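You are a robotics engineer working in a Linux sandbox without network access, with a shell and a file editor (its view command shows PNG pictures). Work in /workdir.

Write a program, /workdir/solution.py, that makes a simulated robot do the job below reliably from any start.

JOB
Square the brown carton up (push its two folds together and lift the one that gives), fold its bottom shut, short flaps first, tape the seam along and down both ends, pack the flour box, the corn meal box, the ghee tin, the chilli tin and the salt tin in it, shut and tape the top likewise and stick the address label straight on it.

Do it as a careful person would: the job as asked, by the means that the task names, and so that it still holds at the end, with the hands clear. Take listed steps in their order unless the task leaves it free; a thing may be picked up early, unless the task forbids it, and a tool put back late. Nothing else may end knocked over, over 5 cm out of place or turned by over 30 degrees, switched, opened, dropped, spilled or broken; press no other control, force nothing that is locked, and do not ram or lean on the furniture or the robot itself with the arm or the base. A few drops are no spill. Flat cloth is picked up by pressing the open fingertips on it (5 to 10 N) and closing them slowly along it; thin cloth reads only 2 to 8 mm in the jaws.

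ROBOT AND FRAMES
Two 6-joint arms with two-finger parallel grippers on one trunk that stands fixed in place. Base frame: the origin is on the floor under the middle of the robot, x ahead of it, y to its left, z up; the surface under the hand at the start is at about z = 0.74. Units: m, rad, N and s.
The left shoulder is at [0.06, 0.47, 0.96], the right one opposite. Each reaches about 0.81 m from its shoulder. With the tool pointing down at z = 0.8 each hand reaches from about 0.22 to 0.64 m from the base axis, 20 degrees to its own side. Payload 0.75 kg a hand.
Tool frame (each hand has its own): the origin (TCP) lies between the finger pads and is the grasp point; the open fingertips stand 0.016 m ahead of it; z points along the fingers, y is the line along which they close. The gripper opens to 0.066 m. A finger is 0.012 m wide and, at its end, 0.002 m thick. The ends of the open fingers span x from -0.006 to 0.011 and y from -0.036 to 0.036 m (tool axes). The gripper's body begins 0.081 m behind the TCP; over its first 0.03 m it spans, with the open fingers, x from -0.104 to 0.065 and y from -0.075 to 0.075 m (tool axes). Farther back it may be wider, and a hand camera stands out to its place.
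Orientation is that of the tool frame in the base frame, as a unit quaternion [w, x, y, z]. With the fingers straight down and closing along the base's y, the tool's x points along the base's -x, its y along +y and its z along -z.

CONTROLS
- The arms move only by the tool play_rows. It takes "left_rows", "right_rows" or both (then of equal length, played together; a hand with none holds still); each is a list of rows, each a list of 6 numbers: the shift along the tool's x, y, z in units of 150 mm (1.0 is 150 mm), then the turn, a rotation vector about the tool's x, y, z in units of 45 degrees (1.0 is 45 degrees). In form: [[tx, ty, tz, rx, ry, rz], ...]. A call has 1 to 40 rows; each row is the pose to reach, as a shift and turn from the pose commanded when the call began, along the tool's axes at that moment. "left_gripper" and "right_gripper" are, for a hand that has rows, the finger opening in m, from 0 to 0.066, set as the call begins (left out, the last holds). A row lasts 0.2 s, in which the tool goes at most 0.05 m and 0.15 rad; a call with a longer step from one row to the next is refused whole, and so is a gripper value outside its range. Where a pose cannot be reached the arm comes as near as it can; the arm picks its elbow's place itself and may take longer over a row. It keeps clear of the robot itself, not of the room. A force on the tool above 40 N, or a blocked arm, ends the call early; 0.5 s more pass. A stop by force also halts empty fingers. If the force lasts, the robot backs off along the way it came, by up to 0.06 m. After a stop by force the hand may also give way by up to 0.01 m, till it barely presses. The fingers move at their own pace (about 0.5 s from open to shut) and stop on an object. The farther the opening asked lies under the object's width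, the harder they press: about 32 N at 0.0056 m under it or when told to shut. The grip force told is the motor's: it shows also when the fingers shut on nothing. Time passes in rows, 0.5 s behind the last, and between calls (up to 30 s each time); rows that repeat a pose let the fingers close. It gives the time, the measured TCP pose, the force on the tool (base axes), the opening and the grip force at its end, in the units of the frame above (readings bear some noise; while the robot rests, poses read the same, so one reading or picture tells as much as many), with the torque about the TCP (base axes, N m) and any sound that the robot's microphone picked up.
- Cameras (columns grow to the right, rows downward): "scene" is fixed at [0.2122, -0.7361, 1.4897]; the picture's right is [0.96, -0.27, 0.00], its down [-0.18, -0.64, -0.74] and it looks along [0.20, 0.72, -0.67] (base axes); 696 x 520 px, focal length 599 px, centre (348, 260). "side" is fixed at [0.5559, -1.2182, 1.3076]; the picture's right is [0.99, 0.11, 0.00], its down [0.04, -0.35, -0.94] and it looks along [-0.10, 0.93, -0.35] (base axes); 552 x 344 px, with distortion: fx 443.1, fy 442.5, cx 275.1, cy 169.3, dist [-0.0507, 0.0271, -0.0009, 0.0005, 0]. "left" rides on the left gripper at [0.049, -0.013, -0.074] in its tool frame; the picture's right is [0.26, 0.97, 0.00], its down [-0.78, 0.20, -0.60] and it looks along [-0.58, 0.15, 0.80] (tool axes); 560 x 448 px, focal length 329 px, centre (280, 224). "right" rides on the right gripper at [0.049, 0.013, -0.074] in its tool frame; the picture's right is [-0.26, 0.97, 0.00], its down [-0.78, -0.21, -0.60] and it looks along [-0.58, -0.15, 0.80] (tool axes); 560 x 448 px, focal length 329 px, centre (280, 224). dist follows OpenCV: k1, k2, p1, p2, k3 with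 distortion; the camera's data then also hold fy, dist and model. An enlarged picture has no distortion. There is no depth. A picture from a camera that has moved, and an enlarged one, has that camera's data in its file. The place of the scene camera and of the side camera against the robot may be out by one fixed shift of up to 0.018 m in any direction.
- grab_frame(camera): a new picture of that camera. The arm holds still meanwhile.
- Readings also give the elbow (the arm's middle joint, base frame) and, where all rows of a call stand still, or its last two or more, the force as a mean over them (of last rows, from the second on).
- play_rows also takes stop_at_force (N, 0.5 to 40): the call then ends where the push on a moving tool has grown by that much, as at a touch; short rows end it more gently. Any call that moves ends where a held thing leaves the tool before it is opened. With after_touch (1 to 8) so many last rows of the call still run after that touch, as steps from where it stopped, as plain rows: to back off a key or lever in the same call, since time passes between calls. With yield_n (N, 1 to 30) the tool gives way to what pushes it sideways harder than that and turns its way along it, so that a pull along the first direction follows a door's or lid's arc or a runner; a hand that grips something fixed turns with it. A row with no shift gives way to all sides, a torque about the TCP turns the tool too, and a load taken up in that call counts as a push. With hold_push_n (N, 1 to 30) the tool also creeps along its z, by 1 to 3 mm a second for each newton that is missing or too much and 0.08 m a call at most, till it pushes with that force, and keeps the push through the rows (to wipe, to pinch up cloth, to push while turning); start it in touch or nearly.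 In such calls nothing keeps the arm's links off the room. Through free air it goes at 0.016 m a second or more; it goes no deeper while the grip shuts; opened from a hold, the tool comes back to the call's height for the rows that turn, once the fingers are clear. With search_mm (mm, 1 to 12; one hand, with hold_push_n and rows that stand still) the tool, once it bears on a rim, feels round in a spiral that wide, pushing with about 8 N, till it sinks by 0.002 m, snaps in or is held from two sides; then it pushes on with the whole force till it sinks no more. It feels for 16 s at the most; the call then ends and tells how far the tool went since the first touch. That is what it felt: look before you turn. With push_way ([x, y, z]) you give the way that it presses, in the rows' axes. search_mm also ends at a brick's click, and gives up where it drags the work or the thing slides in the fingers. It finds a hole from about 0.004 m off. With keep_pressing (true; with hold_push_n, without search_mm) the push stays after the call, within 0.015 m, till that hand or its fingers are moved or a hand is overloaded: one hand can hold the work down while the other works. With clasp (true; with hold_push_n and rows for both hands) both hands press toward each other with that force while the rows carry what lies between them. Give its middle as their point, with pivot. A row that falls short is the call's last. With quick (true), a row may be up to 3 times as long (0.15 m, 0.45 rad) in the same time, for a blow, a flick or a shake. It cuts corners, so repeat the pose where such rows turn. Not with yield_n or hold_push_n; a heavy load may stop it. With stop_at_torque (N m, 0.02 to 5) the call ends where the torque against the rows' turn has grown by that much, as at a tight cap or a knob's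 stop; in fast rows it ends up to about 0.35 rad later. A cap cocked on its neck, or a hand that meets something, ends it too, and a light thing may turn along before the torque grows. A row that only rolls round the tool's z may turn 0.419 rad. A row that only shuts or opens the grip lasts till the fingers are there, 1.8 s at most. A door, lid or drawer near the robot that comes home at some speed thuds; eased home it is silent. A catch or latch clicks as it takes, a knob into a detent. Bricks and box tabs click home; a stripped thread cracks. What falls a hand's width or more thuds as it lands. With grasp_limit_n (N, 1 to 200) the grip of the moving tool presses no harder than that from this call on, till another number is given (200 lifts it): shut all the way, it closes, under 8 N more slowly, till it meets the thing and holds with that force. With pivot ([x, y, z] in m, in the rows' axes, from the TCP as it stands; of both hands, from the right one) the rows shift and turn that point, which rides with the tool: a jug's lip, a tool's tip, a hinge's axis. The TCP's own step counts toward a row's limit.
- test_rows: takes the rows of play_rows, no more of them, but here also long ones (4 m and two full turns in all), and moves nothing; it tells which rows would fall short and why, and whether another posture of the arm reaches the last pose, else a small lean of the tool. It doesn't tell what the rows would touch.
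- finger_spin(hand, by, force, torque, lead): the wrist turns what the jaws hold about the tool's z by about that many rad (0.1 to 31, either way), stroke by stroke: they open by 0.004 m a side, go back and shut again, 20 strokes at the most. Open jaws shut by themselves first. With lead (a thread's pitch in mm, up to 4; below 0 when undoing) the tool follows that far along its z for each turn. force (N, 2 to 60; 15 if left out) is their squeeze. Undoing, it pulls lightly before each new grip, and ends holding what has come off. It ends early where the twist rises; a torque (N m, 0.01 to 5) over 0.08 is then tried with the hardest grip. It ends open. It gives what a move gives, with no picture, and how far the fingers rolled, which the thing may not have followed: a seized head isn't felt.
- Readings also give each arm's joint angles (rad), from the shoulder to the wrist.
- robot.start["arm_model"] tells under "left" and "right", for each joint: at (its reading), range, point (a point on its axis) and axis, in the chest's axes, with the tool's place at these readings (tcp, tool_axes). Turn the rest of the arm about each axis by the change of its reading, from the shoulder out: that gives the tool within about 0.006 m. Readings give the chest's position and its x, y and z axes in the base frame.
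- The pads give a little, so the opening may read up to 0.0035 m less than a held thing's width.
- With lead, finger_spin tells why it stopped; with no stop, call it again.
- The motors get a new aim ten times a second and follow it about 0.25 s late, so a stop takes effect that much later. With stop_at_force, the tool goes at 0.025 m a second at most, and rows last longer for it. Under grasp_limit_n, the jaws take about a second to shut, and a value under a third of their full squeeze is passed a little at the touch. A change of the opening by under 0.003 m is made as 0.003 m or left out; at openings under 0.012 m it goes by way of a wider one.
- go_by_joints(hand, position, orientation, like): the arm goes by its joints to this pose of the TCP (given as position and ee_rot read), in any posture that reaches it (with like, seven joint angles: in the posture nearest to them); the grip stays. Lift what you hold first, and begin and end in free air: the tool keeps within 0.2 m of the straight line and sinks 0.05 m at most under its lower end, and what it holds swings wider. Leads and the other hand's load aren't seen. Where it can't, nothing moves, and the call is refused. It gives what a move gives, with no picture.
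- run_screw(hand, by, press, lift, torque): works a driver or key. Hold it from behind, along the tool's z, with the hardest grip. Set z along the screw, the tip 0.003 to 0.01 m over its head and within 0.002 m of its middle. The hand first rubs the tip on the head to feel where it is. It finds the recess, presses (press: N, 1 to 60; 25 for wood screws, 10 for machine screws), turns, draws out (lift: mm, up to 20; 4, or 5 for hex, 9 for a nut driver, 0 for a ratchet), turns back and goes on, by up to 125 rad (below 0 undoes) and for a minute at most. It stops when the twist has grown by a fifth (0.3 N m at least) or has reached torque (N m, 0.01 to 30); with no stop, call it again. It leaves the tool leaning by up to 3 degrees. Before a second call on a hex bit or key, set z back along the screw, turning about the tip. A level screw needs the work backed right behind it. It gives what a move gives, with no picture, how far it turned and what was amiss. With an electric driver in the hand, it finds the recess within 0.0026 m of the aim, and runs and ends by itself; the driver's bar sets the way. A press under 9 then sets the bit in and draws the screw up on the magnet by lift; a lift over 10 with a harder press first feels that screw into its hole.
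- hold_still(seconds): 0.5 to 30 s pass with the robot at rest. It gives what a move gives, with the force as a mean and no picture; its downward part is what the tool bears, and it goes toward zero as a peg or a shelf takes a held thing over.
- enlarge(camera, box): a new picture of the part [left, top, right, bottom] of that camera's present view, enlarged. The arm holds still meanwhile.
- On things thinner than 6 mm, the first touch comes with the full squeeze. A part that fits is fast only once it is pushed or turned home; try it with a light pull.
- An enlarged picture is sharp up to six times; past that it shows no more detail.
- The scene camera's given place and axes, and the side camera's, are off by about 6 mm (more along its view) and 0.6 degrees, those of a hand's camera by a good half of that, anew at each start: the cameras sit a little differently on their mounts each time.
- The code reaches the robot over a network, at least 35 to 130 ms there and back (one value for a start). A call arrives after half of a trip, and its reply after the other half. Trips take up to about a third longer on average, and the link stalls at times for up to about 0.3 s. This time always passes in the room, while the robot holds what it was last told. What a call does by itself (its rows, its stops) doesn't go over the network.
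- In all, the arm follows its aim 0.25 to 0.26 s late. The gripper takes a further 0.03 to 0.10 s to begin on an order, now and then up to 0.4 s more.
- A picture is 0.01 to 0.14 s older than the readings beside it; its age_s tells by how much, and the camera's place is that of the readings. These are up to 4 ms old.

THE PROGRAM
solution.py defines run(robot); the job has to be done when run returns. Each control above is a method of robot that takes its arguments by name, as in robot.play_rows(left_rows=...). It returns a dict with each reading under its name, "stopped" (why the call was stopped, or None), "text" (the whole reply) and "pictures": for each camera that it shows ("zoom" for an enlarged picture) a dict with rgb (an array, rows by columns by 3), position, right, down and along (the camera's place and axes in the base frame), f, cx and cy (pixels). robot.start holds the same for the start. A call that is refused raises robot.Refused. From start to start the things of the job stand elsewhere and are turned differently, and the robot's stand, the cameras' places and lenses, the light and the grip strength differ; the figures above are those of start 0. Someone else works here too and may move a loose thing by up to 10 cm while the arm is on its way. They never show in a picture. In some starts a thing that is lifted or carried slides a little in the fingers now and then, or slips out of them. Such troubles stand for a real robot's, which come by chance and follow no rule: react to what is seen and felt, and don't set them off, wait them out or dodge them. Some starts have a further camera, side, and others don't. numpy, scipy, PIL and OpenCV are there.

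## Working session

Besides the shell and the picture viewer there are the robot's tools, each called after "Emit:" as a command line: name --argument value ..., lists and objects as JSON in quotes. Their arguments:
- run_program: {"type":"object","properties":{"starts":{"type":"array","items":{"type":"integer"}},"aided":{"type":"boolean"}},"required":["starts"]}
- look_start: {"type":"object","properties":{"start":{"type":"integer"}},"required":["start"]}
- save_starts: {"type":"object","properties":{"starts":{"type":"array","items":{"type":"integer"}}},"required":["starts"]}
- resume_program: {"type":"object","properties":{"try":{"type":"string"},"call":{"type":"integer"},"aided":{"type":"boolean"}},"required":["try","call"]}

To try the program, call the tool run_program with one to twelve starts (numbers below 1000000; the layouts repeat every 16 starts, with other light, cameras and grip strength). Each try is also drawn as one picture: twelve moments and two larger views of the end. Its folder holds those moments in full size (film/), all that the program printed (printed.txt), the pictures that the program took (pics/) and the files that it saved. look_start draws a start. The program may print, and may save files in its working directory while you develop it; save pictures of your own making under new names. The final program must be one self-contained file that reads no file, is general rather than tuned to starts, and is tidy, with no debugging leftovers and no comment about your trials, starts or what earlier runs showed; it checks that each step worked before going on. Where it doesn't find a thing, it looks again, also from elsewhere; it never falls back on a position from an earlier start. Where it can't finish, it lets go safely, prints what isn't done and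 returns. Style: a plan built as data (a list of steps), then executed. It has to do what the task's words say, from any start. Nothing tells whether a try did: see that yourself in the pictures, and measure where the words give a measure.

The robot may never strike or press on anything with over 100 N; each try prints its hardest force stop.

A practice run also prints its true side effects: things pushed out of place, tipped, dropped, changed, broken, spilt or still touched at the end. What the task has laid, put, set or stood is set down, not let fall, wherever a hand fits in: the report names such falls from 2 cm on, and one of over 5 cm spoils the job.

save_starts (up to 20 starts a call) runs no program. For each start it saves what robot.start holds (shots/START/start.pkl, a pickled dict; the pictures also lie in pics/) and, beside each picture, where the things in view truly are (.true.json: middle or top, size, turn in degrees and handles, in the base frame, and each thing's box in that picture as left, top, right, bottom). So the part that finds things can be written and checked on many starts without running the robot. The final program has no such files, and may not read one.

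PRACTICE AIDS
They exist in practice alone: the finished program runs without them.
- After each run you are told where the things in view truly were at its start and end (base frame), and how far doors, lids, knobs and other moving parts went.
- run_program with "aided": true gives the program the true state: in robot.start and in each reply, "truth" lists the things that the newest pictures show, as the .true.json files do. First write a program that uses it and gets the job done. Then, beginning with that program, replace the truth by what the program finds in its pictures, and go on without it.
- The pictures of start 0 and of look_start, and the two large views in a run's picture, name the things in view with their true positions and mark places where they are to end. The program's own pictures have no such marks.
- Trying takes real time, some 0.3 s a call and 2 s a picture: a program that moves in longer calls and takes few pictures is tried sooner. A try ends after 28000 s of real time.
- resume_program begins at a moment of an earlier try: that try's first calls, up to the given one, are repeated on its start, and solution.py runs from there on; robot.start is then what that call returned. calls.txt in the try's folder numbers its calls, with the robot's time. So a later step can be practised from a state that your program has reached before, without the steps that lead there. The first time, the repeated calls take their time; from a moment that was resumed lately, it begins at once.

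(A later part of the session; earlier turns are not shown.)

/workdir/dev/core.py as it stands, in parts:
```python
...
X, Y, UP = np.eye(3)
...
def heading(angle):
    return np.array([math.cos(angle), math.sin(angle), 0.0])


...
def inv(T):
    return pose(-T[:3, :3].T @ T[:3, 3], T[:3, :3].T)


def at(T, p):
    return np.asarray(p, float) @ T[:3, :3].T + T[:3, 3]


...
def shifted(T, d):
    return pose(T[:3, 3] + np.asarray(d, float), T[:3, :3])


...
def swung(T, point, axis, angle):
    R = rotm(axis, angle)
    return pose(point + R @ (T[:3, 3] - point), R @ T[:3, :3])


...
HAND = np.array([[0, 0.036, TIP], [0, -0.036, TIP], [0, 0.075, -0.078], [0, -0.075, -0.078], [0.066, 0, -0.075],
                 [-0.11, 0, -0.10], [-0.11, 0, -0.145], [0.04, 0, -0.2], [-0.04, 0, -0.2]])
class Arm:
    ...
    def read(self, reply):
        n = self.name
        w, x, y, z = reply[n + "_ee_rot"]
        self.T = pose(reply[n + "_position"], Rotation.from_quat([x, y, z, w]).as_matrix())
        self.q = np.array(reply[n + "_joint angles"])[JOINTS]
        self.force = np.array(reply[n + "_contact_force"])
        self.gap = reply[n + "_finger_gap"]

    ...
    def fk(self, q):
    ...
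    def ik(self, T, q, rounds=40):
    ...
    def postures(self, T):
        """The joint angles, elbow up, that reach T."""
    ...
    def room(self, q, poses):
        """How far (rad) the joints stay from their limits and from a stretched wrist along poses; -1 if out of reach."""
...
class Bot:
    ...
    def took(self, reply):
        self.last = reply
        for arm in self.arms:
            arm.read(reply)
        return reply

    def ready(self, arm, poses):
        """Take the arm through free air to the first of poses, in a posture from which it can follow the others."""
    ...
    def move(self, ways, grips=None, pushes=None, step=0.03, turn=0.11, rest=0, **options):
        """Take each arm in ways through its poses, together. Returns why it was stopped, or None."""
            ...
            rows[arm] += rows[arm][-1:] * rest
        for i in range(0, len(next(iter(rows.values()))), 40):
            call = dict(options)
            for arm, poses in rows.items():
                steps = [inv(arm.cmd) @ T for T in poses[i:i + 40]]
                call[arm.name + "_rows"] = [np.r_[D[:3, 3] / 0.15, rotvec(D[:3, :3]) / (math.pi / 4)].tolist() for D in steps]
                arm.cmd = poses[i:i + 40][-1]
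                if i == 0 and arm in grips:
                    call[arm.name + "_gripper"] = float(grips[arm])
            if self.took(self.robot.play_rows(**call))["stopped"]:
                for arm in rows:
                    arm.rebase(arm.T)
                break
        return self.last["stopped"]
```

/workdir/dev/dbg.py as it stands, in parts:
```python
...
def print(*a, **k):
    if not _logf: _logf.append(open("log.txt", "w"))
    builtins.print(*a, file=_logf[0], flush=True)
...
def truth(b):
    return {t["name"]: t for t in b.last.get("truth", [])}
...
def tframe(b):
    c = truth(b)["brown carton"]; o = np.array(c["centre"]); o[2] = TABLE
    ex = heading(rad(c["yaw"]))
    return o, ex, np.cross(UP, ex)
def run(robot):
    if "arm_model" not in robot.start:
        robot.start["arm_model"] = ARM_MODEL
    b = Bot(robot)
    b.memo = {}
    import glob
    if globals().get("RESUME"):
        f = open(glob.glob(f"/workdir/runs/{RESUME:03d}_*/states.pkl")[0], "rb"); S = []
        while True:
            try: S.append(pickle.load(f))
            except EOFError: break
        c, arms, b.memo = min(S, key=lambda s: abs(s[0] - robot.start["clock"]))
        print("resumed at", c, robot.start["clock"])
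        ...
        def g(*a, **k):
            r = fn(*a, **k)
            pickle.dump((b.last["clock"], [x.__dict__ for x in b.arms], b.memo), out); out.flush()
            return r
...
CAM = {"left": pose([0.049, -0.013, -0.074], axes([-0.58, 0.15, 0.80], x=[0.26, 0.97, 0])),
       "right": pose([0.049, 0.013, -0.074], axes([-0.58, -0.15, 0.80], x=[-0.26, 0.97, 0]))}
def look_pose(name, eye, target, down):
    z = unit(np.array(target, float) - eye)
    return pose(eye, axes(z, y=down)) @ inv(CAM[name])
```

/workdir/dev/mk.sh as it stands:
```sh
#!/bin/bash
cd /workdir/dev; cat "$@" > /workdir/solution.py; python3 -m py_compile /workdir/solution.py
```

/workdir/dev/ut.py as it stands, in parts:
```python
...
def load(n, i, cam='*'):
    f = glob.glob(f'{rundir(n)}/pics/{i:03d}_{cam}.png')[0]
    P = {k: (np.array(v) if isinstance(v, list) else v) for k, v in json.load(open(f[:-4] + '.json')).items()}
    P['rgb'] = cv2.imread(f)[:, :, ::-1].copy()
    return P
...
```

```bash
cd /workdir/dev; cat > e40.py <<'EOF'
def main(b):
    L, R = b.L, b.R
    o, ex, ey = tframe(b); c = o + 0.075 * ex
    out = []; rng = np.random.default_rng(1)
    T0 = truth(b)
    for arm in (R, L):
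        n = 0
        for tries in range(400):
            az = rng.uniform(-math.pi, math.pi); el = rng.uniform(0, 0.6); d = rng.uniform(0.33, 0.42)
            eye = c + d * (math.cos(el) * UP + math.sin(el) * heading(az))
            if eye[0] > c[0] + 0.05: continue
            T = look_pose(arm.name, eye, c, heading(rng.uniform(-2.2, 2.2)))
            T = swung(T, eye, T[:3, :3] @ CAM[arm.name][:3, 0], -0.2)
            if at(T, HAND)[:, 2].min() < 0.86 or at(T, HAND)[:, 0].max() > c[0] + 0.15 or at(T, HAND)[:, 0].min() < 0.16: continue
            Q = [q for q in arm.postures(T) if arm.room(q, [T]) > 0.2 and q[2] > 0.7 and q[2] < 2.5]
            if not Q: continue
            b.ready(arm, [T])
            r = b.robot.grab_frame(camera=arm.name); b.took(r)
            out.append((arm.name, arm.q.copy(), arm.T.copy(), r["pictures"][arm.name], r.get("truth")))
            n += 1
            if n >= 12: break
        b.ready(arm, [arm.park])
        if arm is R: pass
    pickle.dump((T0, b.robot.start["arm_model"], out), open("views.pkl", "wb"))
def main(b, inner=main):
    for arm in b.arms: b.ready(arm, [shifted(arm.aim, [0, 0, max(0, 1.03 - arm.aim[2, 3])])]); b.ready(arm, [arm.park])
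    b.move({}, grips={b.L: 0.066, b.R: 0.066}); b.move({b.L: shifted(b.L.aim, [0, 0.12, 0])}); b.move({b.R: shifted(b.R.aim, [0, -0.0, 0])})
    inner(b)
EOF
./mk.sh core.py dbg.py e40.py
```

```text
(no output)
```

Emit:
run_program --starts '[8,3,2]' --aided true

```text
start 8: the program ran to its end; ended at 2 s after 2 calls; force stops 0; side effects: none; picture: runs/085_start8/film.png
truly, at the start (base frame, m): brown carton middle [0.438, 0.176, 0.742], turned -90.0 degrees; flour box middle [0.456, 0.448, 0.761], turned -35.0 degrees; brown carton inside top [0.394, 0.176, 0.818], turned -90.0 degrees; corn meal box middle [0.575, 0.519, 0.761], turned 24.0 degrees; ghee tin middle [0.298, 0.356, 0.761], turned -72.0 degrees; chilli tin middle [0.446, 0.635, 0.758], turned -171.0 degrees; salt tin middle [0.28, 0.47, 0.758], turned 159.0 degrees; address label middle [0.438, -0.37, 0.815], turned -64.0 degrees; brown carton back bottom flap middle [0.35, 0.026, 0.751], turned to 0.0 degrees (shut 90.0, open 0.0); brown carton right bottom flap middle [0.354, -0.004, 0.744], turned to -0.0 degrees (shut 90.0, open 0.0); brown carton front bottom flap middle [0.349, 0.176, 0.742], turned to 0.0 degrees (shut 90.0, open 0.0); brown carton back wall middle [0.439, 0.026, 0.751], turned to 178.0 degrees (shut 90.0, open 0.0); brown carton left bottom flap middle [0.353, 0.206, 0.748], turned to 0.0 degrees (shut 90.0, open 0.0); brown carton right wall middle [0.439, -0.004, 0.744], turned to 2.0 degrees (shut 90.0, open 0.0); brown carton left wall middle [0.438, 0.206, 0.748], turned to 2.0 degrees (shut 90.0, open 0.0); brown carton back top flap middle [0.527, 0.026, 0.751], turned to 0.0 degrees (shut 90.0, open 0.0)
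truly, at the end (base frame, m): brown carton middle [0.438, 0.176, 0.742], turned -90.0 degrees; flour box middle [0.456, 0.448, 0.761], turned -35.0 degrees; brown carton inside top [0.394, 0.176, 0.818], turned -90.0 degrees; corn meal box middle [0.575, 0.519, 0.761], turned 24.0 degrees; ghee tin middle [0.298, 0.356, 0.761], turned -72.0 degrees; chilli tin middle [0.446, 0.635, 0.758], turned -171.0 degrees; salt tin middle [0.28, 0.47, 0.758], turned 159.0 degrees; address label middle [0.438, -0.37, 0.815], turned -64.0 degrees; brown carton back bottom flap middle [0.35, 0.026, 0.751], turned to 0.0 degrees (shut 90.0, open 0.0); brown carton right bottom flap middle [0.354, -0.004, 0.744], turned to -0.0 degrees (shut 90.0, open 0.0); brown carton front bottom flap middle [0.349, 0.176, 0.742], turned to 0.0 degrees (shut 90.0, open 0.0); brown carton back wall middle [0.439, 0.026, 0.751], turned to 178.0 degrees (shut 90.0, open 0.0); brown carton left bottom flap middle [0.353, 0.206, 0.748], turned to 0.0 degrees (shut 90.0, open 0.0); brown carton right wall middle [0.439, -0.004, 0.744], turned to 2.0 degrees (shut 90.0, open 0.0); brown carton left wall middle [0.438, 0.206, 0.748], turned to 2.0 degrees (shut 90.0, open 0.0); brown carton back top flap middle [0.527, 0.026, 0.751], turned to 0.0 degrees (shut 90.0, open 0.0)
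truly, parts that move: brown carton back bottom flap turns from 90 (shut) to 0 (open) degrees: 0 at the start, 0 to 0 on the way, 0 at the end; brown carton right bottom flap turns from 90 (shut) to 0 (open) degrees: -0 at the start, -0 to -0 on the way, -0 at the end; brown carton front bottom flap turns from 90 (shut) to 0 (open) degrees: 0 at the start, 0 to 0 on the way, 0 at the end; brown carton back wall turns from 90 (shut) to 0 (open) degrees: 178 at the start, 178 to 178 on the way, 178 at the end; brown carton left bottom flap turns from 90 (shut) to 0 (open) degrees: 0 at the start, 0 to 0 on the way, 0 at the end; brown carton right wall turns from 90 (shut) to 0 (open) degrees: 2 at the start, 2 to 2 on the way, 2 at the end; brown carton left wall turns from 90 (shut) to 0 (open) degrees: 2 at the start, 2 to 2 on the way, 2 at the end; brown carton back top flap turns from 90 (shut) to 0 (open) degrees: 0 at the start, 0 to 0 on the way, 0 at the end
EXC  arm.aim[2, 3])])]); b.ready(arm, [arm.park])
                       ~~~~~~~^^^^^^^^^^^^^^^^^^^^^^^^^^^^^^^^^^^^^^^^^^^^^^^^^^^^^^^^^^^^^^^
  File "solution.py", line 271, in ready
    raise Trouble(f"the {arm.name} arm cannot reach its work")
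<run_path>.Trouble: the right arm cannot reach its work

start 3: the program ran to its end; ended at 2 s after 2 calls; force stops 0; side effects: none; picture: runs/085_start3/film.png
truly, at the start (base frame, m): brown carton middle [0.369, 0.206, 0.742], turned -80.0 degrees; flour box middle [0.594, 0.34, 0.761], turned 102.0 degrees; brown carton inside top [0.325, 0.199, 0.818], turned -80.0 degrees; corn meal box middle [0.336, 0.544, 0.761], turned 82.0 degrees; ghee tin middle [0.608, 0.475, 0.761], turned -56.0 degrees; chilli tin middle [0.525, 0.426, 0.758], turned 84.0 degrees; salt tin middle [0.286, 0.375, 0.758], turned -155.0 degrees; address label middle [0.431, -0.408, 0.815], turned -61.0 degrees; brown carton back bottom flap middle [0.307, 0.044, 0.751], turned to 0.0 degrees (shut 90.0, open 0.0); brown carton right bottom flap middle [0.316, 0.015, 0.744], turned to -0.0 degrees (shut 90.0, open 0.0); brown carton back wall middle [0.394, 0.059, 0.751], turned to 178.0 degrees (shut 90.0, open 0.0); brown carton right wall middle [0.399, 0.029, 0.744], turned to 2.0 degrees (shut 90.0, open 0.0); brown carton back top flap middle [0.482, 0.073, 0.751], turned to 0.0 degrees (shut 90.0, open 0.0); brown carton right top flap middle [0.483, 0.043, 0.744], turned to -0.0 degrees (shut 90.0, open 0.0); red tape gun middle [0.424, -0.199, 0.769], turned 0.0 degrees; brown carton front bottom flap middle [0.282, 0.192, 0.742], turned to 0.0 degrees (shut 90.0, open 0.0)
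truly, at the end (base frame, m): brown carton middle [0.369, 0.206, 0.742], turned -80.0 degrees; flour box middle [0.594, 0.34, 0.761], turned 102.0 degrees; brown carton inside top [0.325, 0.199, 0.818], turned -80.0 degrees; corn meal box middle [0.336, 0.544, 0.761], turned 82.0 degrees; ghee tin middle [0.608, 0.475, 0.761], turned -56.0 degrees; chilli tin middle [0.525, 0.426, 0.758], turned 84.0 degrees; salt tin middle [0.286, 0.375, 0.758], turned -155.0 degrees; address label middle [0.431, -0.408, 0.815], turned -61.0 degrees; brown carton back bottom flap middle [0.307, 0.044, 0.751], turned to 0.0 degrees (shut 90.0, open 0.0); brown carton right bottom flap middle [0.316, 0.015, 0.744], turned to -0.0 degrees (shut 90.0, open 0.0); brown carton back wall middle [0.394, 0.059, 0.751], turned to 178.0 degrees (shut 90.0, open 0.0); brown carton right wall middle [0.399, 0.029, 0.744], turned to 2.0 degrees (shut 90.0, open 0.0); brown carton back top flap middle [0.482, 0.073, 0.751], turned to 0.0 degrees (shut 90.0, open 0.0); brown carton right top flap middle [0.483, 0.043, 0.744], turned to -0.0 degrees (shut 90.0, open 0.0); brown carton left wall middle [0.364, 0.236, 0.748], turned to 2.0 degrees (shut 90.0, open 0.0); red tape gun middle [0.424, -0.199, 0.769], turned 0.0 degrees
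truly, parts that move: brown carton back bottom flap turns from 90 (shut) to 0 (open) degrees: 0 at the start, 0 to 0 on the way, 0 at the end; brown carton right bottom flap turns from 90 (shut) to 0 (open) degrees: -0 at the start, -0 to -0 on the way, -0 at the end; brown carton back wall turns from 90 (shut) to 0 (open) degrees: 178 at the start, 178 to 178 on the way, 178 at the end; brown carton right wall turns from 90 (shut) to 0 (open) degrees: 2 at the start, 2 to 2 on the way, 2 at the end; brown carton back top flap turns from 90 (shut) to 0 (open) degrees: 0 at the start, 0 to 0 on the way, 0 at the end; brown carton right top flap turns from 90 (shut) to 0 (open) degrees: -0 at the start, -0 to -0 on the way, -0 at the end; brown carton front bottom flap turns from 90 (shut) to 0 (open) degrees: 0 at the start, 0 to 0 on the way, 0 at the end; brown carton left wall turns from 90 (shut) to 0 (open) degrees: 2 at the start, 2 to 2 on the way, 2 at the end
EXC  arm.aim[2, 3])])]); b.ready(arm, [arm.park])
                       ~~~~~~~^^^^^^^^^^^^^^^^^^^^^^^^^^^^^^^^^^^^^^^^^^^^^^^^^^^^^^^^^^^^^^^
  File "solution.py", line 271, in ready
    raise Trouble(f"the {arm.name} arm cannot reach its work")
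<run_path>.Trouble: the right arm cannot reach its work

start 2: the program ran to its end; ended at 2 s after 2 calls; force stops 0; side effects: none; picture: runs/085_start2/film.png
truly, at the start (base frame, m): brown carton middle [0.37, 0.205, 0.742], turned -90.0 degrees; flour box middle [0.495, 0.374, 0.761], turned 74.0 degrees; brown carton inside top [0.325, 0.205, 0.818], turned -90.0 degrees; corn meal box middle [0.442, 0.542, 0.761], turned -91.0 degrees; ghee tin middle [0.342, 0.431, 0.761], turned 68.0 degrees; chilli tin middle [0.23, 0.383, 0.758], turned -97.0 degrees; salt tin middle [0.267, 0.513, 0.758], turned -13.0 degrees; address label middle [0.475, -0.31, 0.815], turned -90.0 degrees; brown carton back bottom flap middle [0.281, 0.055, 0.751], turned to 0.0 degrees (shut 90.0, open 0.0); brown carton back wall middle [0.37, 0.055, 0.751], turned to 178.0 degrees (shut 90.0, open 0.0); brown carton right wall middle [0.37, 0.025, 0.744], turned to 2.0 degrees (shut 90.0, open 0.0); brown carton front bottom flap middle [0.281, 0.205, 0.742], turned to 0.0 degrees (shut 90.0, open 0.0); brown carton back top flap middle [0.459, 0.055, 0.751], turned to 0.0 degrees (shut 90.0, open 0.0); brown carton left bottom flap middle [0.285, 0.235, 0.748], turned to 0.0 degrees (shut 90.0, open 0.0); brown carton left wall middle [0.37, 0.235, 0.748], turned to 2.0 degrees (shut 90.0, open 0.0); red tape gun middle [0.384, -0.151, 0.769], turned 10.0 degrees
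truly, at the end (base frame, m): brown carton middle [0.37, 0.205, 0.742], turned -90.0 degrees; flour box middle [0.495, 0.374, 0.761], turned 74.0 degrees; brown carton inside top [0.325, 0.205, 0.818], turned -90.0 degrees; corn meal box middle [0.442, 0.542, 0.761], turned -91.0 degrees; ghee tin middle [0.342, 0.431, 0.761], turned 68.0 degrees; chilli tin middle [0.23, 0.383, 0.758], turned -97.0 degrees; salt tin middle [0.267, 0.513, 0.758], turned -13.0 degrees; address label middle [0.475, -0.31, 0.815], turned -90.0 degrees; brown carton back bottom flap middle [0.281, 0.055, 0.751], turned to 0.0 degrees (shut 90.0, open 0.0); brown carton back wall middle [0.37, 0.055, 0.751], turned to 178.0 degrees (shut 90.0, open 0.0); brown carton right wall middle [0.37, 0.025, 0.744], turned to 2.0 degrees (shut 90.0, open 0.0); brown carton front bottom flap middle [0.281, 0.205, 0.742], turned to 0.0 degrees (shut 90.0, open 0.0); brown carton back top flap middle [0.459, 0.055, 0.751], turned to 0.0 degrees (shut 90.0, open 0.0); brown carton left bottom flap middle [0.285, 0.235, 0.748], turned to 0.0 degrees (shut 90.0, open 0.0); brown carton left wall middle [0.37, 0.235, 0.748], turned to 2.0 degrees (shut 90.0, open 0.0); red tape gun middle [0.384, -0.151, 0.769], turned 10.0 degrees
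truly, parts that move: brown carton back bottom flap turns from 90 (shut) to 0 (open) degrees: 0 at the start, 0 to 0 on the way, 0 at the end; brown carton back wall turns from 90 (shut) to 0 (open) degrees: 178 at the start, 178 to 178 on the way, 178 at the end; brown carton right wall turns from 90 (shut) to 0 (open) degrees: 2 at the start, 2 to 2 on the way, 2 at the end; brown carton front bottom flap turns from 90 (shut) to 0 (open) degrees: 0 at the start, 0 to 0 on the way, 0 at the end; brown carton back top flap turns from 90 (shut) to 0 (open) degrees: 0 at the start, 0 to 0 on the way, 0 at the end; brown carton left bottom flap turns from 90 (shut) to 0 (open) degrees: 0 at the start, 0 to 0 on the way, 0 at the end; brown carton left wall turns from 90 (shut) to 0 (open) degrees: 2 at the start, 2 to 2 on the way, 2 at the end
EXC  arm.aim[2, 3])])]); b.ready(arm, [arm.park])
                       ~~~~~~~^^^^^^^^^^^^^^^^^^^^^^^^^^^^^^^^^^^^^^^^^^^^^^^^^^^^^^^^^^^^^^^
  File "solution.py", line 271, in ready
    raise Trouble(f"the {arm.name} arm cannot reach its work")
<run_path>.Trouble: the right arm cannot reach its work
```

```bash
cd /workdir/dev; cat > dry.py <<'EOF'
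"""dry.py START... : runs /workdir/solution.py on a stand-in robot that only follows its aims"""
import sys, pickle, glob, json, os, numpy as np
from scipy.spatial.transform import Rotation
class Fake:
    class Refused(Exception): pass
    def __init__(s, k):
        s.start = pickle.load(open(f'/workdir/shots/{k}/start.pkl', 'rb')); T = {}
        for f in glob.glob(f'/workdir/shots/{k}/pics/*.true.json'):
            for t in json.load(open(f))['things']: T[t['name']] = t
        s.start['truth'] = list(T.values()); s.r = dict(s.start); s.n = s.pics = s.rows = 0; s.dry = True
    def reply(s, **more):
        s.n += 1; r = dict(s.r); r.update(stopped=None, text='', heard=None, pictures={}); r['clock'] = s.r['clock'] + 0.7
        for a in s.bot.arms:
            q, miss = a.ik(a.aim, a.q_aim)
            if miss > 1e-3: print('DRY: unreachable', a.name, round(miss, 3), np.round(a.aim[:3, 3], 3), np.round(q, 2))
            T = a.fk(q)[0]; x, y, z, w = Rotation.from_matrix(T[:3, :3]).as_quat()
            r[a.name + '_position'] = T[:3, 3].tolist(); r[a.name + '_ee_rot'] = [w, x, y, z]; r[a.name + '_joint angles'] = list(q[:2]) + [0] + list(q[2:])
        r.update(more); s.r = r; return r
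    def play_rows(s, **k):
        more = {}
        for n in ('left', 'right'):
            if n + '_rows' in k:
                R = np.array([[0] * 6] + k[n + '_rows']); assert 1 < len(R) <= 41
                assert np.linalg.norm(np.diff(R[:, :3], axis=0), axis=1).max() * 0.15 <= 0.05
                Q = Rotation.from_rotvec(R[:, 3:] * np.pi / 4); assert (Q[:-1].inv() * Q[1:]).magnitude().max() <= 0.15
                rows = len(R) - 1
            if n + '_gripper' in k: assert 0 <= k[n + '_gripper'] <= 0.066, k[n + '_gripper']; more[n + '_finger_gap'] = k[n + '_gripper']
        s.rows += rows; s.r['clock'] += 0.2 * rows
        return s.reply(**more)
    def hold_still(s, seconds): return s.reply()
    def test_rows(s, **k): return s.reply()
    def grab_frame(s, camera): s.pics += 1; return s.reply(pictures={camera: s.start['pictures'][camera]})
    def enlarge(s, camera, box): s.pics += 1; return s.reply(pictures={'zoom': s.start['pictures'][camera]})
os.makedirs('/tmp/dry', exist_ok=True); os.chdir('/tmp/dry')
for k in sys.argv[1:]:
    G = {'__name__': 'solution'}; exec(compile(open('/workdir/solution.py').read(), 'solution.py', 'exec'), G)
    f = Fake(int(k)); G['run'](f); print(f'start {k}: {f.n} calls, {f.pics} pictures, {f.r["clock"]:.0f} s')
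EOF
sed -i 's/^    b.memo = {}$/    b.memo = {}\n    if hasattr(robot, "dry"): robot.bot = b/' dbg.py
python3 - <<'EOF'
s=open('/workdir/dev/e40.py').read()
s=s.replace("b.ready(arm, [shifted(arm.aim, [0, 0, max(0, 1.03 - arm.aim[2, 3])])]); ","")
open('/workdir/dev/e40.py','w').write(s)
EOF
./mk.sh core.py dbg.py e40.py; python3 dry.py 8 3 2 5
```

```text
start 8: 55 calls, 24 pictures, 96 s
start 3: 55 calls, 24 pictures, 103 s
start 2: 55 calls, 24 pictures, 103 s
start 5: 55 calls, 24 pictures, 92 s
```

Emit:
run_program --starts '[3,2]' --aided true

```text
start 3: the program ran to its end; ended at 11 s after 7 calls; force stops 0; side effects: none; picture: runs/086_start3/film.png
truly, at the start (base frame, m): brown carton middle [0.369, 0.206, 0.742], turned -80.0 degrees; flour box middle [0.594, 0.34, 0.761], turned 102.0 degrees; brown carton inside top [0.325, 0.199, 0.818], turned -80.0 degrees; corn meal box middle [0.336, 0.544, 0.761], turned 82.0 degrees; ghee tin middle [0.608, 0.475, 0.761], turned -56.0 degrees; chilli tin middle [0.525, 0.426, 0.758], turned 84.0 degrees; salt tin middle [0.286, 0.375, 0.758], turned -155.0 degrees; address label middle [0.431, -0.408, 0.815], turned -61.0 degrees; brown carton back bottom flap middle [0.307, 0.044, 0.751], turned to 0.0 degrees (shut 90.0, open 0.0); brown carton right bottom flap middle [0.316, 0.015, 0.744], turned to -0.0 degrees (shut 90.0, open 0.0); brown carton back wall middle [0.394, 0.059, 0.751], turned to 178.0 degrees (shut 90.0, open 0.0); brown carton right wall middle [0.399, 0.029, 0.744], turned to 2.0 degrees (shut 90.0, open 0.0); brown carton back top flap middle [0.482, 0.073, 0.751], turned to 0.0 degrees (shut 90.0, open 0.0); brown carton right top flap middle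 [0.483, 0.043, 0.744], turned to -0.0 degrees (shut 90.0, open 0.0); red tape gun middle [0.424, -0.199, 0.769], turned 0.0 degrees; brown carton front bottom flap middle [0.282, 0.192, 0.742], turned to 0.0 degrees (shut 90.0, open 0.0)
truly, at the end (base frame, m): brown carton middle [0.369, 0.206, 0.742], turned -80.0 degrees; flour box middle [0.594, 0.34, 0.761], turned 102.0 degrees; brown carton inside top [0.325, 0.199, 0.818], turned -80.0 degrees; corn meal box middle [0.336, 0.544, 0.761], turned 82.0 degrees; ghee tin middle [0.608, 0.475, 0.761], turned -56.0 degrees; chilli tin middle [0.525, 0.426, 0.758], turned 84.0 degrees; salt tin middle [0.286, 0.375, 0.758], turned -155.0 degrees; address label middle [0.431, -0.408, 0.815], turned -61.0 degrees; brown carton back wall middle [0.394, 0.059, 0.751], turned to 178.0 degrees (shut 90.0, open 0.0); brown carton back bottom flap middle [0.307, 0.044, 0.751], turned to 0.0 degrees (shut 90.0, open 0.0); brown carton right wall middle [0.399, 0.029, 0.744], turned to 2.0 degrees (shut 90.0, open 0.0); brown carton right bottom flap middle [0.316, 0.015, 0.744], turned to -0.0 degrees (shut 90.0, open 0.0); brown carton back top flap middle [0.482, 0.073, 0.751], turned to 0.0 degrees (shut 90.0, open 0.0); brown carton right top flap middle [0.483, 0.043, 0.744], turned to -0.0 degrees (shut 90.0, open 0.0); brown carton front bottom flap middle [0.282, 0.192, 0.742], turned to 0.0 degrees (shut 90.0, open 0.0); brown carton left wall middle [0.364, 0.236, 0.748], turned to 2.0 degrees (shut 90.0, open 0.0)
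truly, parts that move: brown carton back bottom flap turns from 90 (shut) to 0 (open) degrees: 0 at the start, 0 to 0 on the way, 0 at the end; brown carton right bottom flap turns from 90 (shut) to 0 (open) degrees: -0 at the start, -0 to -0 on the way, -0 at the end; brown carton back wall turns from 90 (shut) to 0 (open) degrees: 178 at the start, 178 to 178 on the way, 178 at the end; brown carton right wall turns from 90 (shut) to 0 (open) degrees: 2 at the start, 2 to 2 on the way, 2 at the end; brown carton back top flap turns from 90 (shut) to 0 (open) degrees: 0 at the start, 0 to 0 on the way, 0 at the end; brown carton right top flap turns from 90 (shut) to 0 (open) degrees: -0 at the start, -0 to -0 on the way, -0 at the end; brown carton front bottom flap turns from 90 (shut) to 0 (open) degrees: 0 at the start, 0 to 0 on the way, 0 at the end; brown carton left wall turns from 90 (shut) to 0 (open) degrees: 2 at the start, 2 to 2 on the way, 2 at the end
EXC           ~~~~~~^^^
  File "solution.py", line 407, in took2
    return took(r)
  File "solution.py", line 254, in took
    arm.read(reply)
    ~~~~~~~~^^^^^^^
  File "solution.py", line 133, in read
    w, x, y, z = reply[n + "_ee_rot"]
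                 ~~~~~^^^^^^^^^^^^^^^
KeyError: 'left_ee_rot'

start 2: the program ran to its end; ended at 10 s after 7 calls; force stops 0; side effects: none; picture: runs/086_start2/film.png
truly, at the start (base frame, m): brown carton middle [0.37, 0.205, 0.742], turned -90.0 degrees; flour box middle [0.495, 0.374, 0.761], turned 74.0 degrees; brown carton inside top [0.325, 0.205, 0.818], turned -90.0 degrees; corn meal box middle [0.442, 0.542, 0.761], turned -91.0 degrees; ghee tin middle [0.342, 0.431, 0.761], turned 68.0 degrees; chilli tin middle [0.23, 0.383, 0.758], turned -97.0 degrees; salt tin middle [0.267, 0.513, 0.758], turned -13.0 degrees; address label middle [0.475, -0.31, 0.815], turned -90.0 degrees; brown carton back bottom flap middle [0.281, 0.055, 0.751], turned to 0.0 degrees (shut 90.0, open 0.0); brown carton back wall middle [0.37, 0.055, 0.751], turned to 178.0 degrees (shut 90.0, open 0.0); brown carton right wall middle [0.37, 0.025, 0.744], turned to 2.0 degrees (shut 90.0, open 0.0); brown carton front bottom flap middle [0.281, 0.205, 0.742], turned to 0.0 degrees (shut 90.0, open 0.0); brown carton back top flap middle [0.459, 0.055, 0.751], turned to 0.0 degrees (shut 90.0, open 0.0); brown carton left bottom flap middle [0.285, 0.235, 0.748], turned to 0.0 degrees (shut 90.0, open 0.0); brown carton left wall middle [0.37, 0.235, 0.748], turned to 2.0 degrees (shut 90.0, open 0.0); red tape gun middle [0.384, -0.151, 0.769], turned 10.0 degrees
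truly, at the end (base frame, m): brown carton middle [0.37, 0.205, 0.742], turned -90.0 degrees; flour box middle [0.495, 0.374, 0.761], turned 74.0 degrees; brown carton inside top [0.325, 0.205, 0.818], turned -90.0 degrees; corn meal box middle [0.442, 0.542, 0.761], turned -91.0 degrees; ghee tin middle [0.342, 0.431, 0.761], turned 68.0 degrees; chilli tin middle [0.23, 0.383, 0.758], turned -97.0 degrees; salt tin middle [0.267, 0.513, 0.758], turned -13.0 degrees; address label middle [0.475, -0.31, 0.815], turned -90.0 degrees; brown carton back wall middle [0.37, 0.055, 0.751], turned to 178.0 degrees (shut 90.0, open 0.0); brown carton back bottom flap middle [0.281, 0.055, 0.751], turned to 0.0 degrees (shut 90.0, open 0.0); brown carton right wall middle [0.37, 0.025, 0.744], turned to 2.0 degrees (shut 90.0, open 0.0); brown carton back top flap middle [0.459, 0.055, 0.751], turned to 0.0 degrees (shut 90.0, open 0.0); brown carton front bottom flap middle [0.281, 0.205, 0.742], turned to 0.0 degrees (shut 90.0, open 0.0); brown carton left wall middle [0.37, 0.235, 0.748], turned to 2.0 degrees (shut 90.0, open 0.0); brown carton left bottom flap middle [0.285, 0.235, 0.748], turned to 0.0 degrees (shut 90.0, open 0.0); brown carton front top flap middle [0.459, 0.205, 0.742], turned to 0.0 degrees (shut 90.0, open 0.0)
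truly, parts that move: brown carton back bottom flap turns from 90 (shut) to 0 (open) degrees: 0 at the start, 0 to 0 on the way, 0 at the end; brown carton back wall turns from 90 (shut) to 0 (open) degrees: 178 at the start, 178 to 178 on the way, 178 at the end; brown carton right wall turns from 90 (shut) to 0 (open) degrees: 2 at the start, 2 to 2 on the way, 2 at the end; brown carton front bottom flap turns from 90 (shut) to 0 (open) degrees: 0 at the start, 0 to 0 on the way, 0 at the end; brown carton back top flap turns from 90 (shut) to 0 (open) degrees: 0 at the start, 0 to 0 on the way, 0 at the end; brown carton left bottom flap turns from 90 (shut) to 0 (open) degrees: 0 at the start, 0 to 0 on the way, 0 at the end; brown carton left wall turns from 90 (shut) to 0 (open) degrees: 2 at the start, 2 to 2 on the way, 2 at the end; brown carton left top flap turns from 90 (shut) to 0 (open) degrees: 0 at the start, 0 to 0 on the way, 0 at the end
EXC           ~~~~~~^^^
  File "solution.py", line 407, in took2
    return took(r)
  File "solution.py", line 254, in took
    arm.read(reply)
    ~~~~~~~~^^^^^^^
  File "solution.py", line 133, in read
    w, x, y, z = reply[n + "_ee_rot"]
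                 ~~~~~^^^^^^^^^^^^^^^
KeyError: 'left_ee_rot'
```

```bash
cd /workdir/dev; ./lg; python3 mont.py l -c 6 -s 0.5
```

```text
Traceback (most recent call last):
  File "solution.py", line 410, in run
    main(b)
    ~~~~^^^
  File "solution.py", line 446, in main
    inner(b)
    ~~~~~^^^
  File "solution.py", line 436, in main
    r = b.robot.grab_frame(camera=arm.name); b.took(r)
                                             ~~~~~~^^^
  File "solution.py", line 407, in took2
    return took(r)
  File "solution.py", line 254, in took
    arm.read(reply)
    ~~~~~~~~^^^^^^^
  File "solution.py", line 133, in read
    w, x, y, z = reply[n + "_ee_rot"]
                 ~~~~~^^^^^^^^^^^^^^^
KeyError: 'left_ee_rot'

/workdir/runs/086_start3 1 (224, 280, 3)
```

View /tmp/m.png

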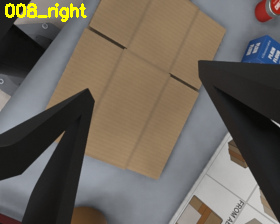

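```bash
cd /workdir/dev; sed -i 's/; b.took(r)$//' e40.py
python3 - <<'EOF'
s=open('/workdir/dev/dry.py').read()
s=s.replace("return s.reply(pictures={camera: s.start['pictures'][camera]})","return dict(pictures={camera: s.start['pictures'][camera]}, truth=s.start['truth'], stopped=None, text='')")
s=s.replace("return s.reply(pictures={'zoom': s.start['pictures'][camera]})","return dict(pictures={'zoom': s.start['pictures'][camera]}, truth=s.start['truth'], stopped=None, text='')")
open('/workdir/dev/dry.py','w').write(s)
EOF
./mk.sh core.py dbg.py e40.py; python3 dry.py 3
```

```text
start 3: 31 calls, 24 pictures, 86 s
```

Emit:
run_program --starts '[3]' --aided true

```text
start 3: the program ran to its end; ended at 92 s after 55 calls; force stops 0; side effects: none; picture: runs/087_start3/film.png
truly, at the start (base frame, m): brown carton middle [0.369, 0.206, 0.742], turned -80.0 degrees; flour box middle [0.594, 0.34, 0.761], turned 102.0 degrees; brown carton inside top [0.325, 0.199, 0.818], turned -80.0 degrees; corn meal box middle [0.336, 0.544, 0.761], turned 82.0 degrees; ghee tin middle [0.608, 0.475, 0.761], turned -56.0 degrees; chilli tin middle [0.525, 0.426, 0.758], turned 84.0 degrees; salt tin middle [0.286, 0.375, 0.758], turned -155.0 degrees; address label middle [0.431, -0.408, 0.815], turned -61.0 degrees; brown carton back bottom flap middle [0.307, 0.044, 0.751], turned to 0.0 degrees (shut 90.0, open 0.0); brown carton right bottom flap middle [0.316, 0.015, 0.744], turned to -0.0 degrees (shut 90.0, open 0.0); brown carton back wall middle [0.394, 0.059, 0.751], turned to 178.0 degrees (shut 90.0, open 0.0); brown carton right wall middle [0.399, 0.029, 0.744], turned to 2.0 degrees (shut 90.0, open 0.0); brown carton back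 top flap middle [0.482, 0.073, 0.751], turned to 0.0 degrees (shut 90.0, open 0.0); brown carton right top flap middle [0.483, 0.043, 0.744], turned to -0.0 degrees (shut 90.0, open 0.0); red tape gun middle [0.424, -0.199, 0.769], turned 0.0 degrees; brown carton front bottom flap middle [0.282, 0.192, 0.742], turned to 0.0 degrees (shut 90.0, open 0.0)
truly, at the end (base frame, m): flour box middle [0.594, 0.34, 0.761], turned 102.0 degrees; brown carton inside top [0.325, 0.199, 0.818], turned -80.0 degrees; corn meal box middle [0.336, 0.544, 0.761], turned 82.0 degrees; ghee tin middle [0.608, 0.475, 0.761], turned -56.0 degrees; chilli tin middle [0.525, 0.426, 0.758], turned 84.0 degrees; salt tin middle [0.286, 0.375, 0.758], turned -155.0 degrees; address label middle [0.431, -0.408, 0.815], turned -61.0 degrees; label feeder middle [0.454, -0.396, 0.777], turned -61.0 degrees; brown carton left wall middle [0.364, 0.236, 0.748], turned to 2.0 degrees (shut 90.0, open 0.0); brown carton left bottom flap middle [0.28, 0.222, 0.748], turned to 0.0 degrees (shut 90.0, open 0.0); brown carton left top flap middle [0.448, 0.25, 0.748], turned to 0.0 degrees (shut 90.0, open 0.0); red tape gun middle [0.424, -0.199, 0.769], turned 0.0 degrees; brown carton front bottom flap middle [0.282, 0.192, 0.742], turned to 0.0 degrees (shut 90.0, open 0.0); brown carton front top flap middle [0.457, 0.221, 0.742], turned to 0.0 degrees (shut 90.0, open 0.0); brown carton back wall middle [0.394, 0.059, 0.751], turned to 178.0 degrees (shut 90.0, open 0.0); brown carton back bottom flap middle [0.307, 0.044, 0.751], turned to 0.0 degrees (shut 90.0, open 0.0)
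truly, parts that move: brown carton back bottom flap turns from 90 (shut) to 0 (open) degrees: 0 at the start, 0 to 0 on the way, 0 at the end; brown carton right bottom flap turns from 90 (shut) to 0 (open) degrees: -0 at the start, -0 to -0 on the way, -0 at the end; brown carton back wall turns from 90 (shut) to 0 (open) degrees: 178 at the start, 178 to 178 on the way, 178 at the end; brown carton right wall turns from 90 (shut) to 0 (open) degrees: 2 at the start, 2 to 2 on the way, 2 at the end; brown carton back top flap turns from 90 (shut) to 0 (open) degrees: 0 at the start, 0 to 0 on the way, 0 at the end; brown carton right top flap turns from 90 (shut) to 0 (open) degrees: -0 at the start, -0 to -0 on the way, -0 at the end; brown carton front bottom flap turns from 90 (shut) to 0 (open) degrees: 0 at the start, 0 to 0 on the way, 0 at the end; brown carton left wall turns from 90 (shut) to 0 (open) degrees: 2 at the start, 2 to 2 on the way, 2 at the end
```

```bash
cd /workdir/dev; ./lg; python3 mont.py l -c 6 -s 0.5
```

```text
/workdir/runs/087_start3 24 (896, 1680, 3)cut: /workdir/runs/087_start3/log.txt: No such file or directory
```

View /tmp/m.png

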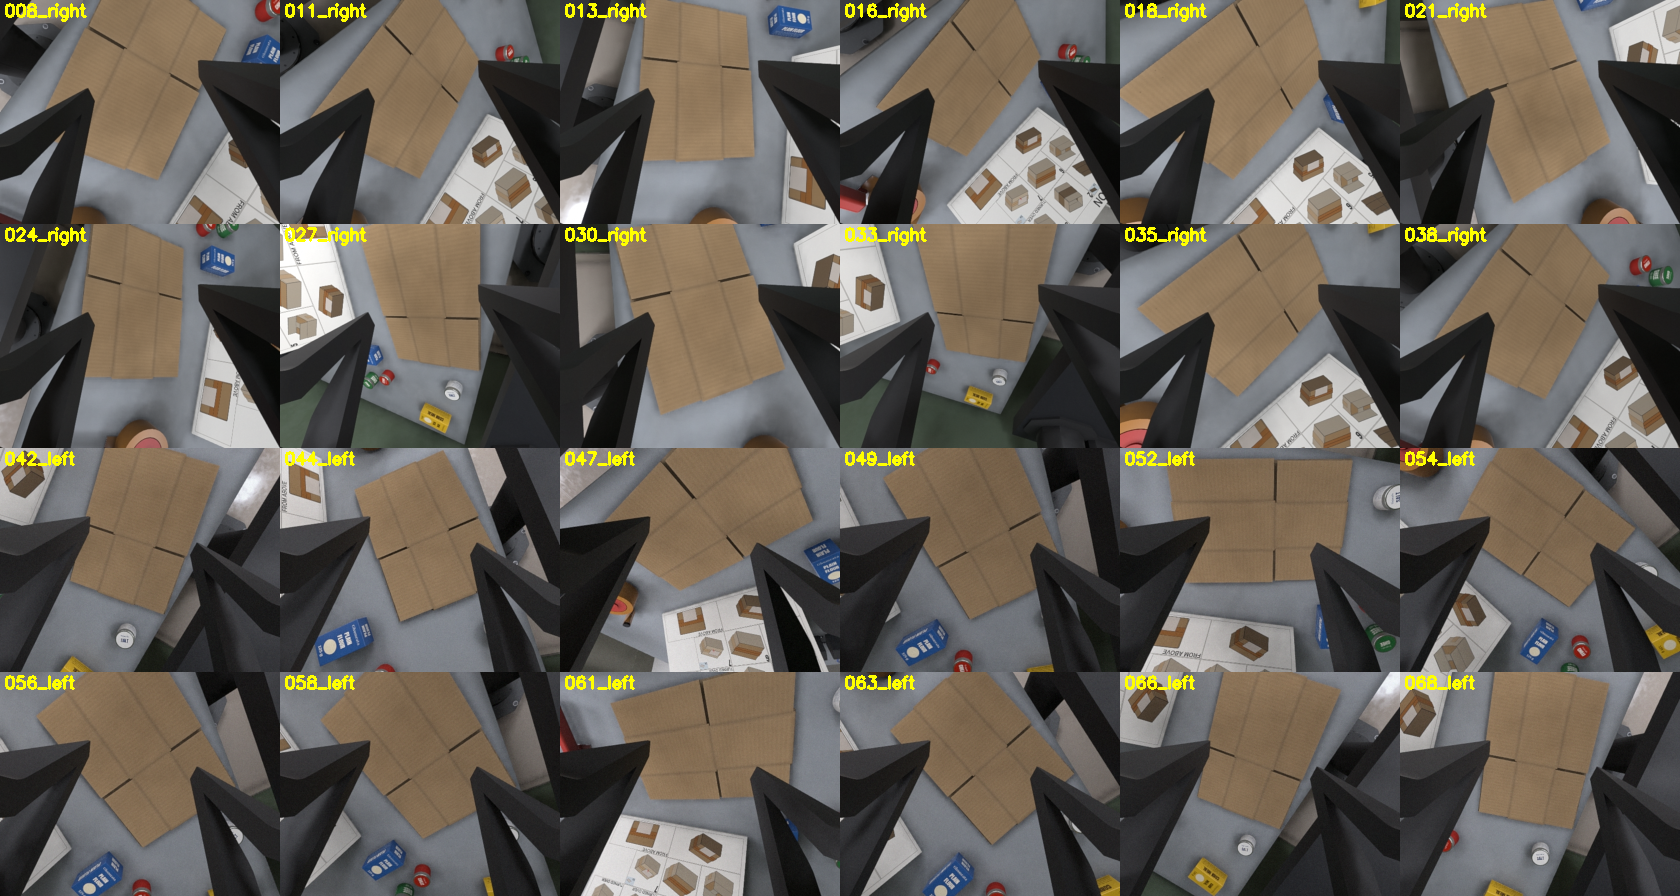

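```bash
cd /workdir/dev; python3 - <<'EOF'
import cv2,glob,numpy as np,pickle
Hs=[]
for cam in ('left','right','scene'):
    H=np.zeros((300,560))
    for k in range(16):
        rgb=pickle.load(open(f'../shots/{k}/start.pkl','rb'))['pictures'][cam]['rgb']
        im=cv2.GaussianBlur(rgb.astype('f4'),(0,0),0.8); lg=np.log(im+8)
        w=lg[...,0]-lg[...,2]; g=lg[...,1]-(lg[...,0]+lg[...,2])/2; v=im.mean(2)
        m=(abs(w)<0.2)&(abs(g)<0.08)&(v>70)&(v<240)
        w0,g0=np.median(w[m]),np.median(g[m])
        c=(w-w0>0.4)&(w-w0<0.9)&(abs(g-g0)<0.12)&(v>70)
        print(f'{cam[0]}{k} wb {w0:.2f},{g0:.2f} v{np.median(v[m]):.0f} card {np.median(w[c]-w0):.2f},{np.median(g[c]-g0):.2f} v{np.median(v[c]):.0f}',end=' | ' if k%4<3 else '\n')
        s=v>45
        h,_,_=np.histogram2d((g-g0)[s],(w-w0)[s],bins=(300,560),range=((-0.9,0.9),(-1.6,2.4))); H+=h
    im=cv2.applyColorMap((np.log1p(H[::-1])*30).clip(0,255).astype('u1'),cv2.COLORMAP_INFERNO)
    for x in np.arange(-1.5,2.4,0.5): p=int((x+1.6)/4*560); cv2.line(im,(p,0),(p,8),(255,255,255)); cv2.putText(im,f'{x:.1f}',(p-10,22),0,0.35,(255,255,255))
    for y in np.arange(-0.8,0.9,0.2): p=int((0.9-y)/1.8*300); cv2.line(im,(0,p),(8,p),(255,255,255)); cv2.putText(im,f'{y:.1f}',(10,p+4),0,0.35,(255,255,255))
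    Hs.append(im)
cv2.imwrite('/tmp/m.png',np.hstack(Hs))
EOF
```

```text
l0 wb 0.03,0.02 v115 card 0.50,0.04 v99 | l1 wb 0.07,0.03 v136 card 0.50,0.05 v134 | l2 wb 0.02,0.01 v113 card 0.49,0.04 v117 | l3 wb -0.07,-0.01 v104 card 0.49,0.04 v107
l4 wb -0.08,-0.01 v102 card 0.49,0.04 v92 | l5 wb -0.02,-0.01 v156 card 0.50,0.04 v141 | l6 wb 0.00,0.00 v120 card 0.50,0.04 v113 | l7 wb 0.00,0.00 v138 card 0.49,0.04 v125
l8 wb 0.04,0.02 v121 card 0.50,0.04 v116 | l9 wb 0.06,0.01 v149 card 0.49,0.04 v152 | l10 wb 0.06,0.01 v110 card 0.50,0.05 v100 | l11 wb -0.07,0.01 v146 card 0.48,0.04 v141
l12 wb -0.02,0.01 v125 card 0.50,0.04 v125 | l13 wb 0.10,0.01 v113 card 0.50,0.05 v103 | l14 wb 0.12,0.02 v134 card 0.49,0.04 v123 | l15 wb -0.02,0.01 v150 card 0.49,0.04 v129
r0 wb -0.01,0.00 v128 card 0.50,0.05 v104 | r1 wb 0.13,0.02 v138 card 0.50,0.05 v106 | r2 wb 0.07,-0.00 v151 card 0.49,0.05 v127 | r3 wb -0.06,-0.00 v144 card 0.49,0.04 v105
r4 wb -0.06,-0.01 v128 card 0.50,0.04 v105 | r5 wb -0.06,-0.00 v145 card 0.49,0.04 v124 | r6 wb -0.03,0.00 v130 card 0.50,0.05 v105 | r7 wb 0.03,0.00 v155 card 0.48,0.04 v121
r8 wb -0.02,0.03 v122 card 0.50,0.05 v102 | r9 wb 0.04,0.01 v184 card 0.49,0.05 v138 | r10 wb 0.05,0.02 v156 card 0.49,0.04 v113 | r11 wb 0.08,-0.02 v168 card 0.43,0.05 v144
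r12 wb 0.12,0.00 v138 card 0.47,0.05 v74 | r13 wb 0.09,0.02 v136 card 0.51,0.05 v112 | r14 wb 0.18,0.02 v156 card 0.51,0.05 v129 | r15 wb -0.01,0.01 v163 card 0.48,0.04 v118
s0 wb 0.03,0.01 v144 card 0.49,0.05 v121 | s1 wb 0.09,0.01 v143 card 0.48,0.05 v125 | s2 wb 0.01,0.01 v123 card 0.48,0.05 v121 | s3 wb 0.00,-0.02 v136 card 0.47,0.04 v123
s4 wb -0.10,-0.01 v141 card 0.48,0.04 v116 | s5 wb 0.06,-0.01 v160 card 0.49,0.05 v136 | s6 wb 0.02,-0.01 v166 card 0.48,0.04 v129 | s7 wb 0.04,-0.01 v145 card 0.48,0.04 v134
s8 wb 0.02,0.02 v129 card 0.49,0.04 v114 | s9 wb 0.03,0.00 v154 card 0.49,0.05 v129 | s10 wb 0.08,0.01 v129 card 0.48,0.05 v117 | s11 wb -0.07,-0.00 v162 card 0.48,0.04 v140
s12 wb 0.03,-0.01 v121 card 0.49,0.04 v111 | s13 wb 0.08,0.01 v139 card 0.50,0.05 v109 | s14 wb 0.16,0.01 v130 card 0.50,0.05 v115 | s15 wb -0.01,0.02 v163 card 0.49,0.05 v166
```

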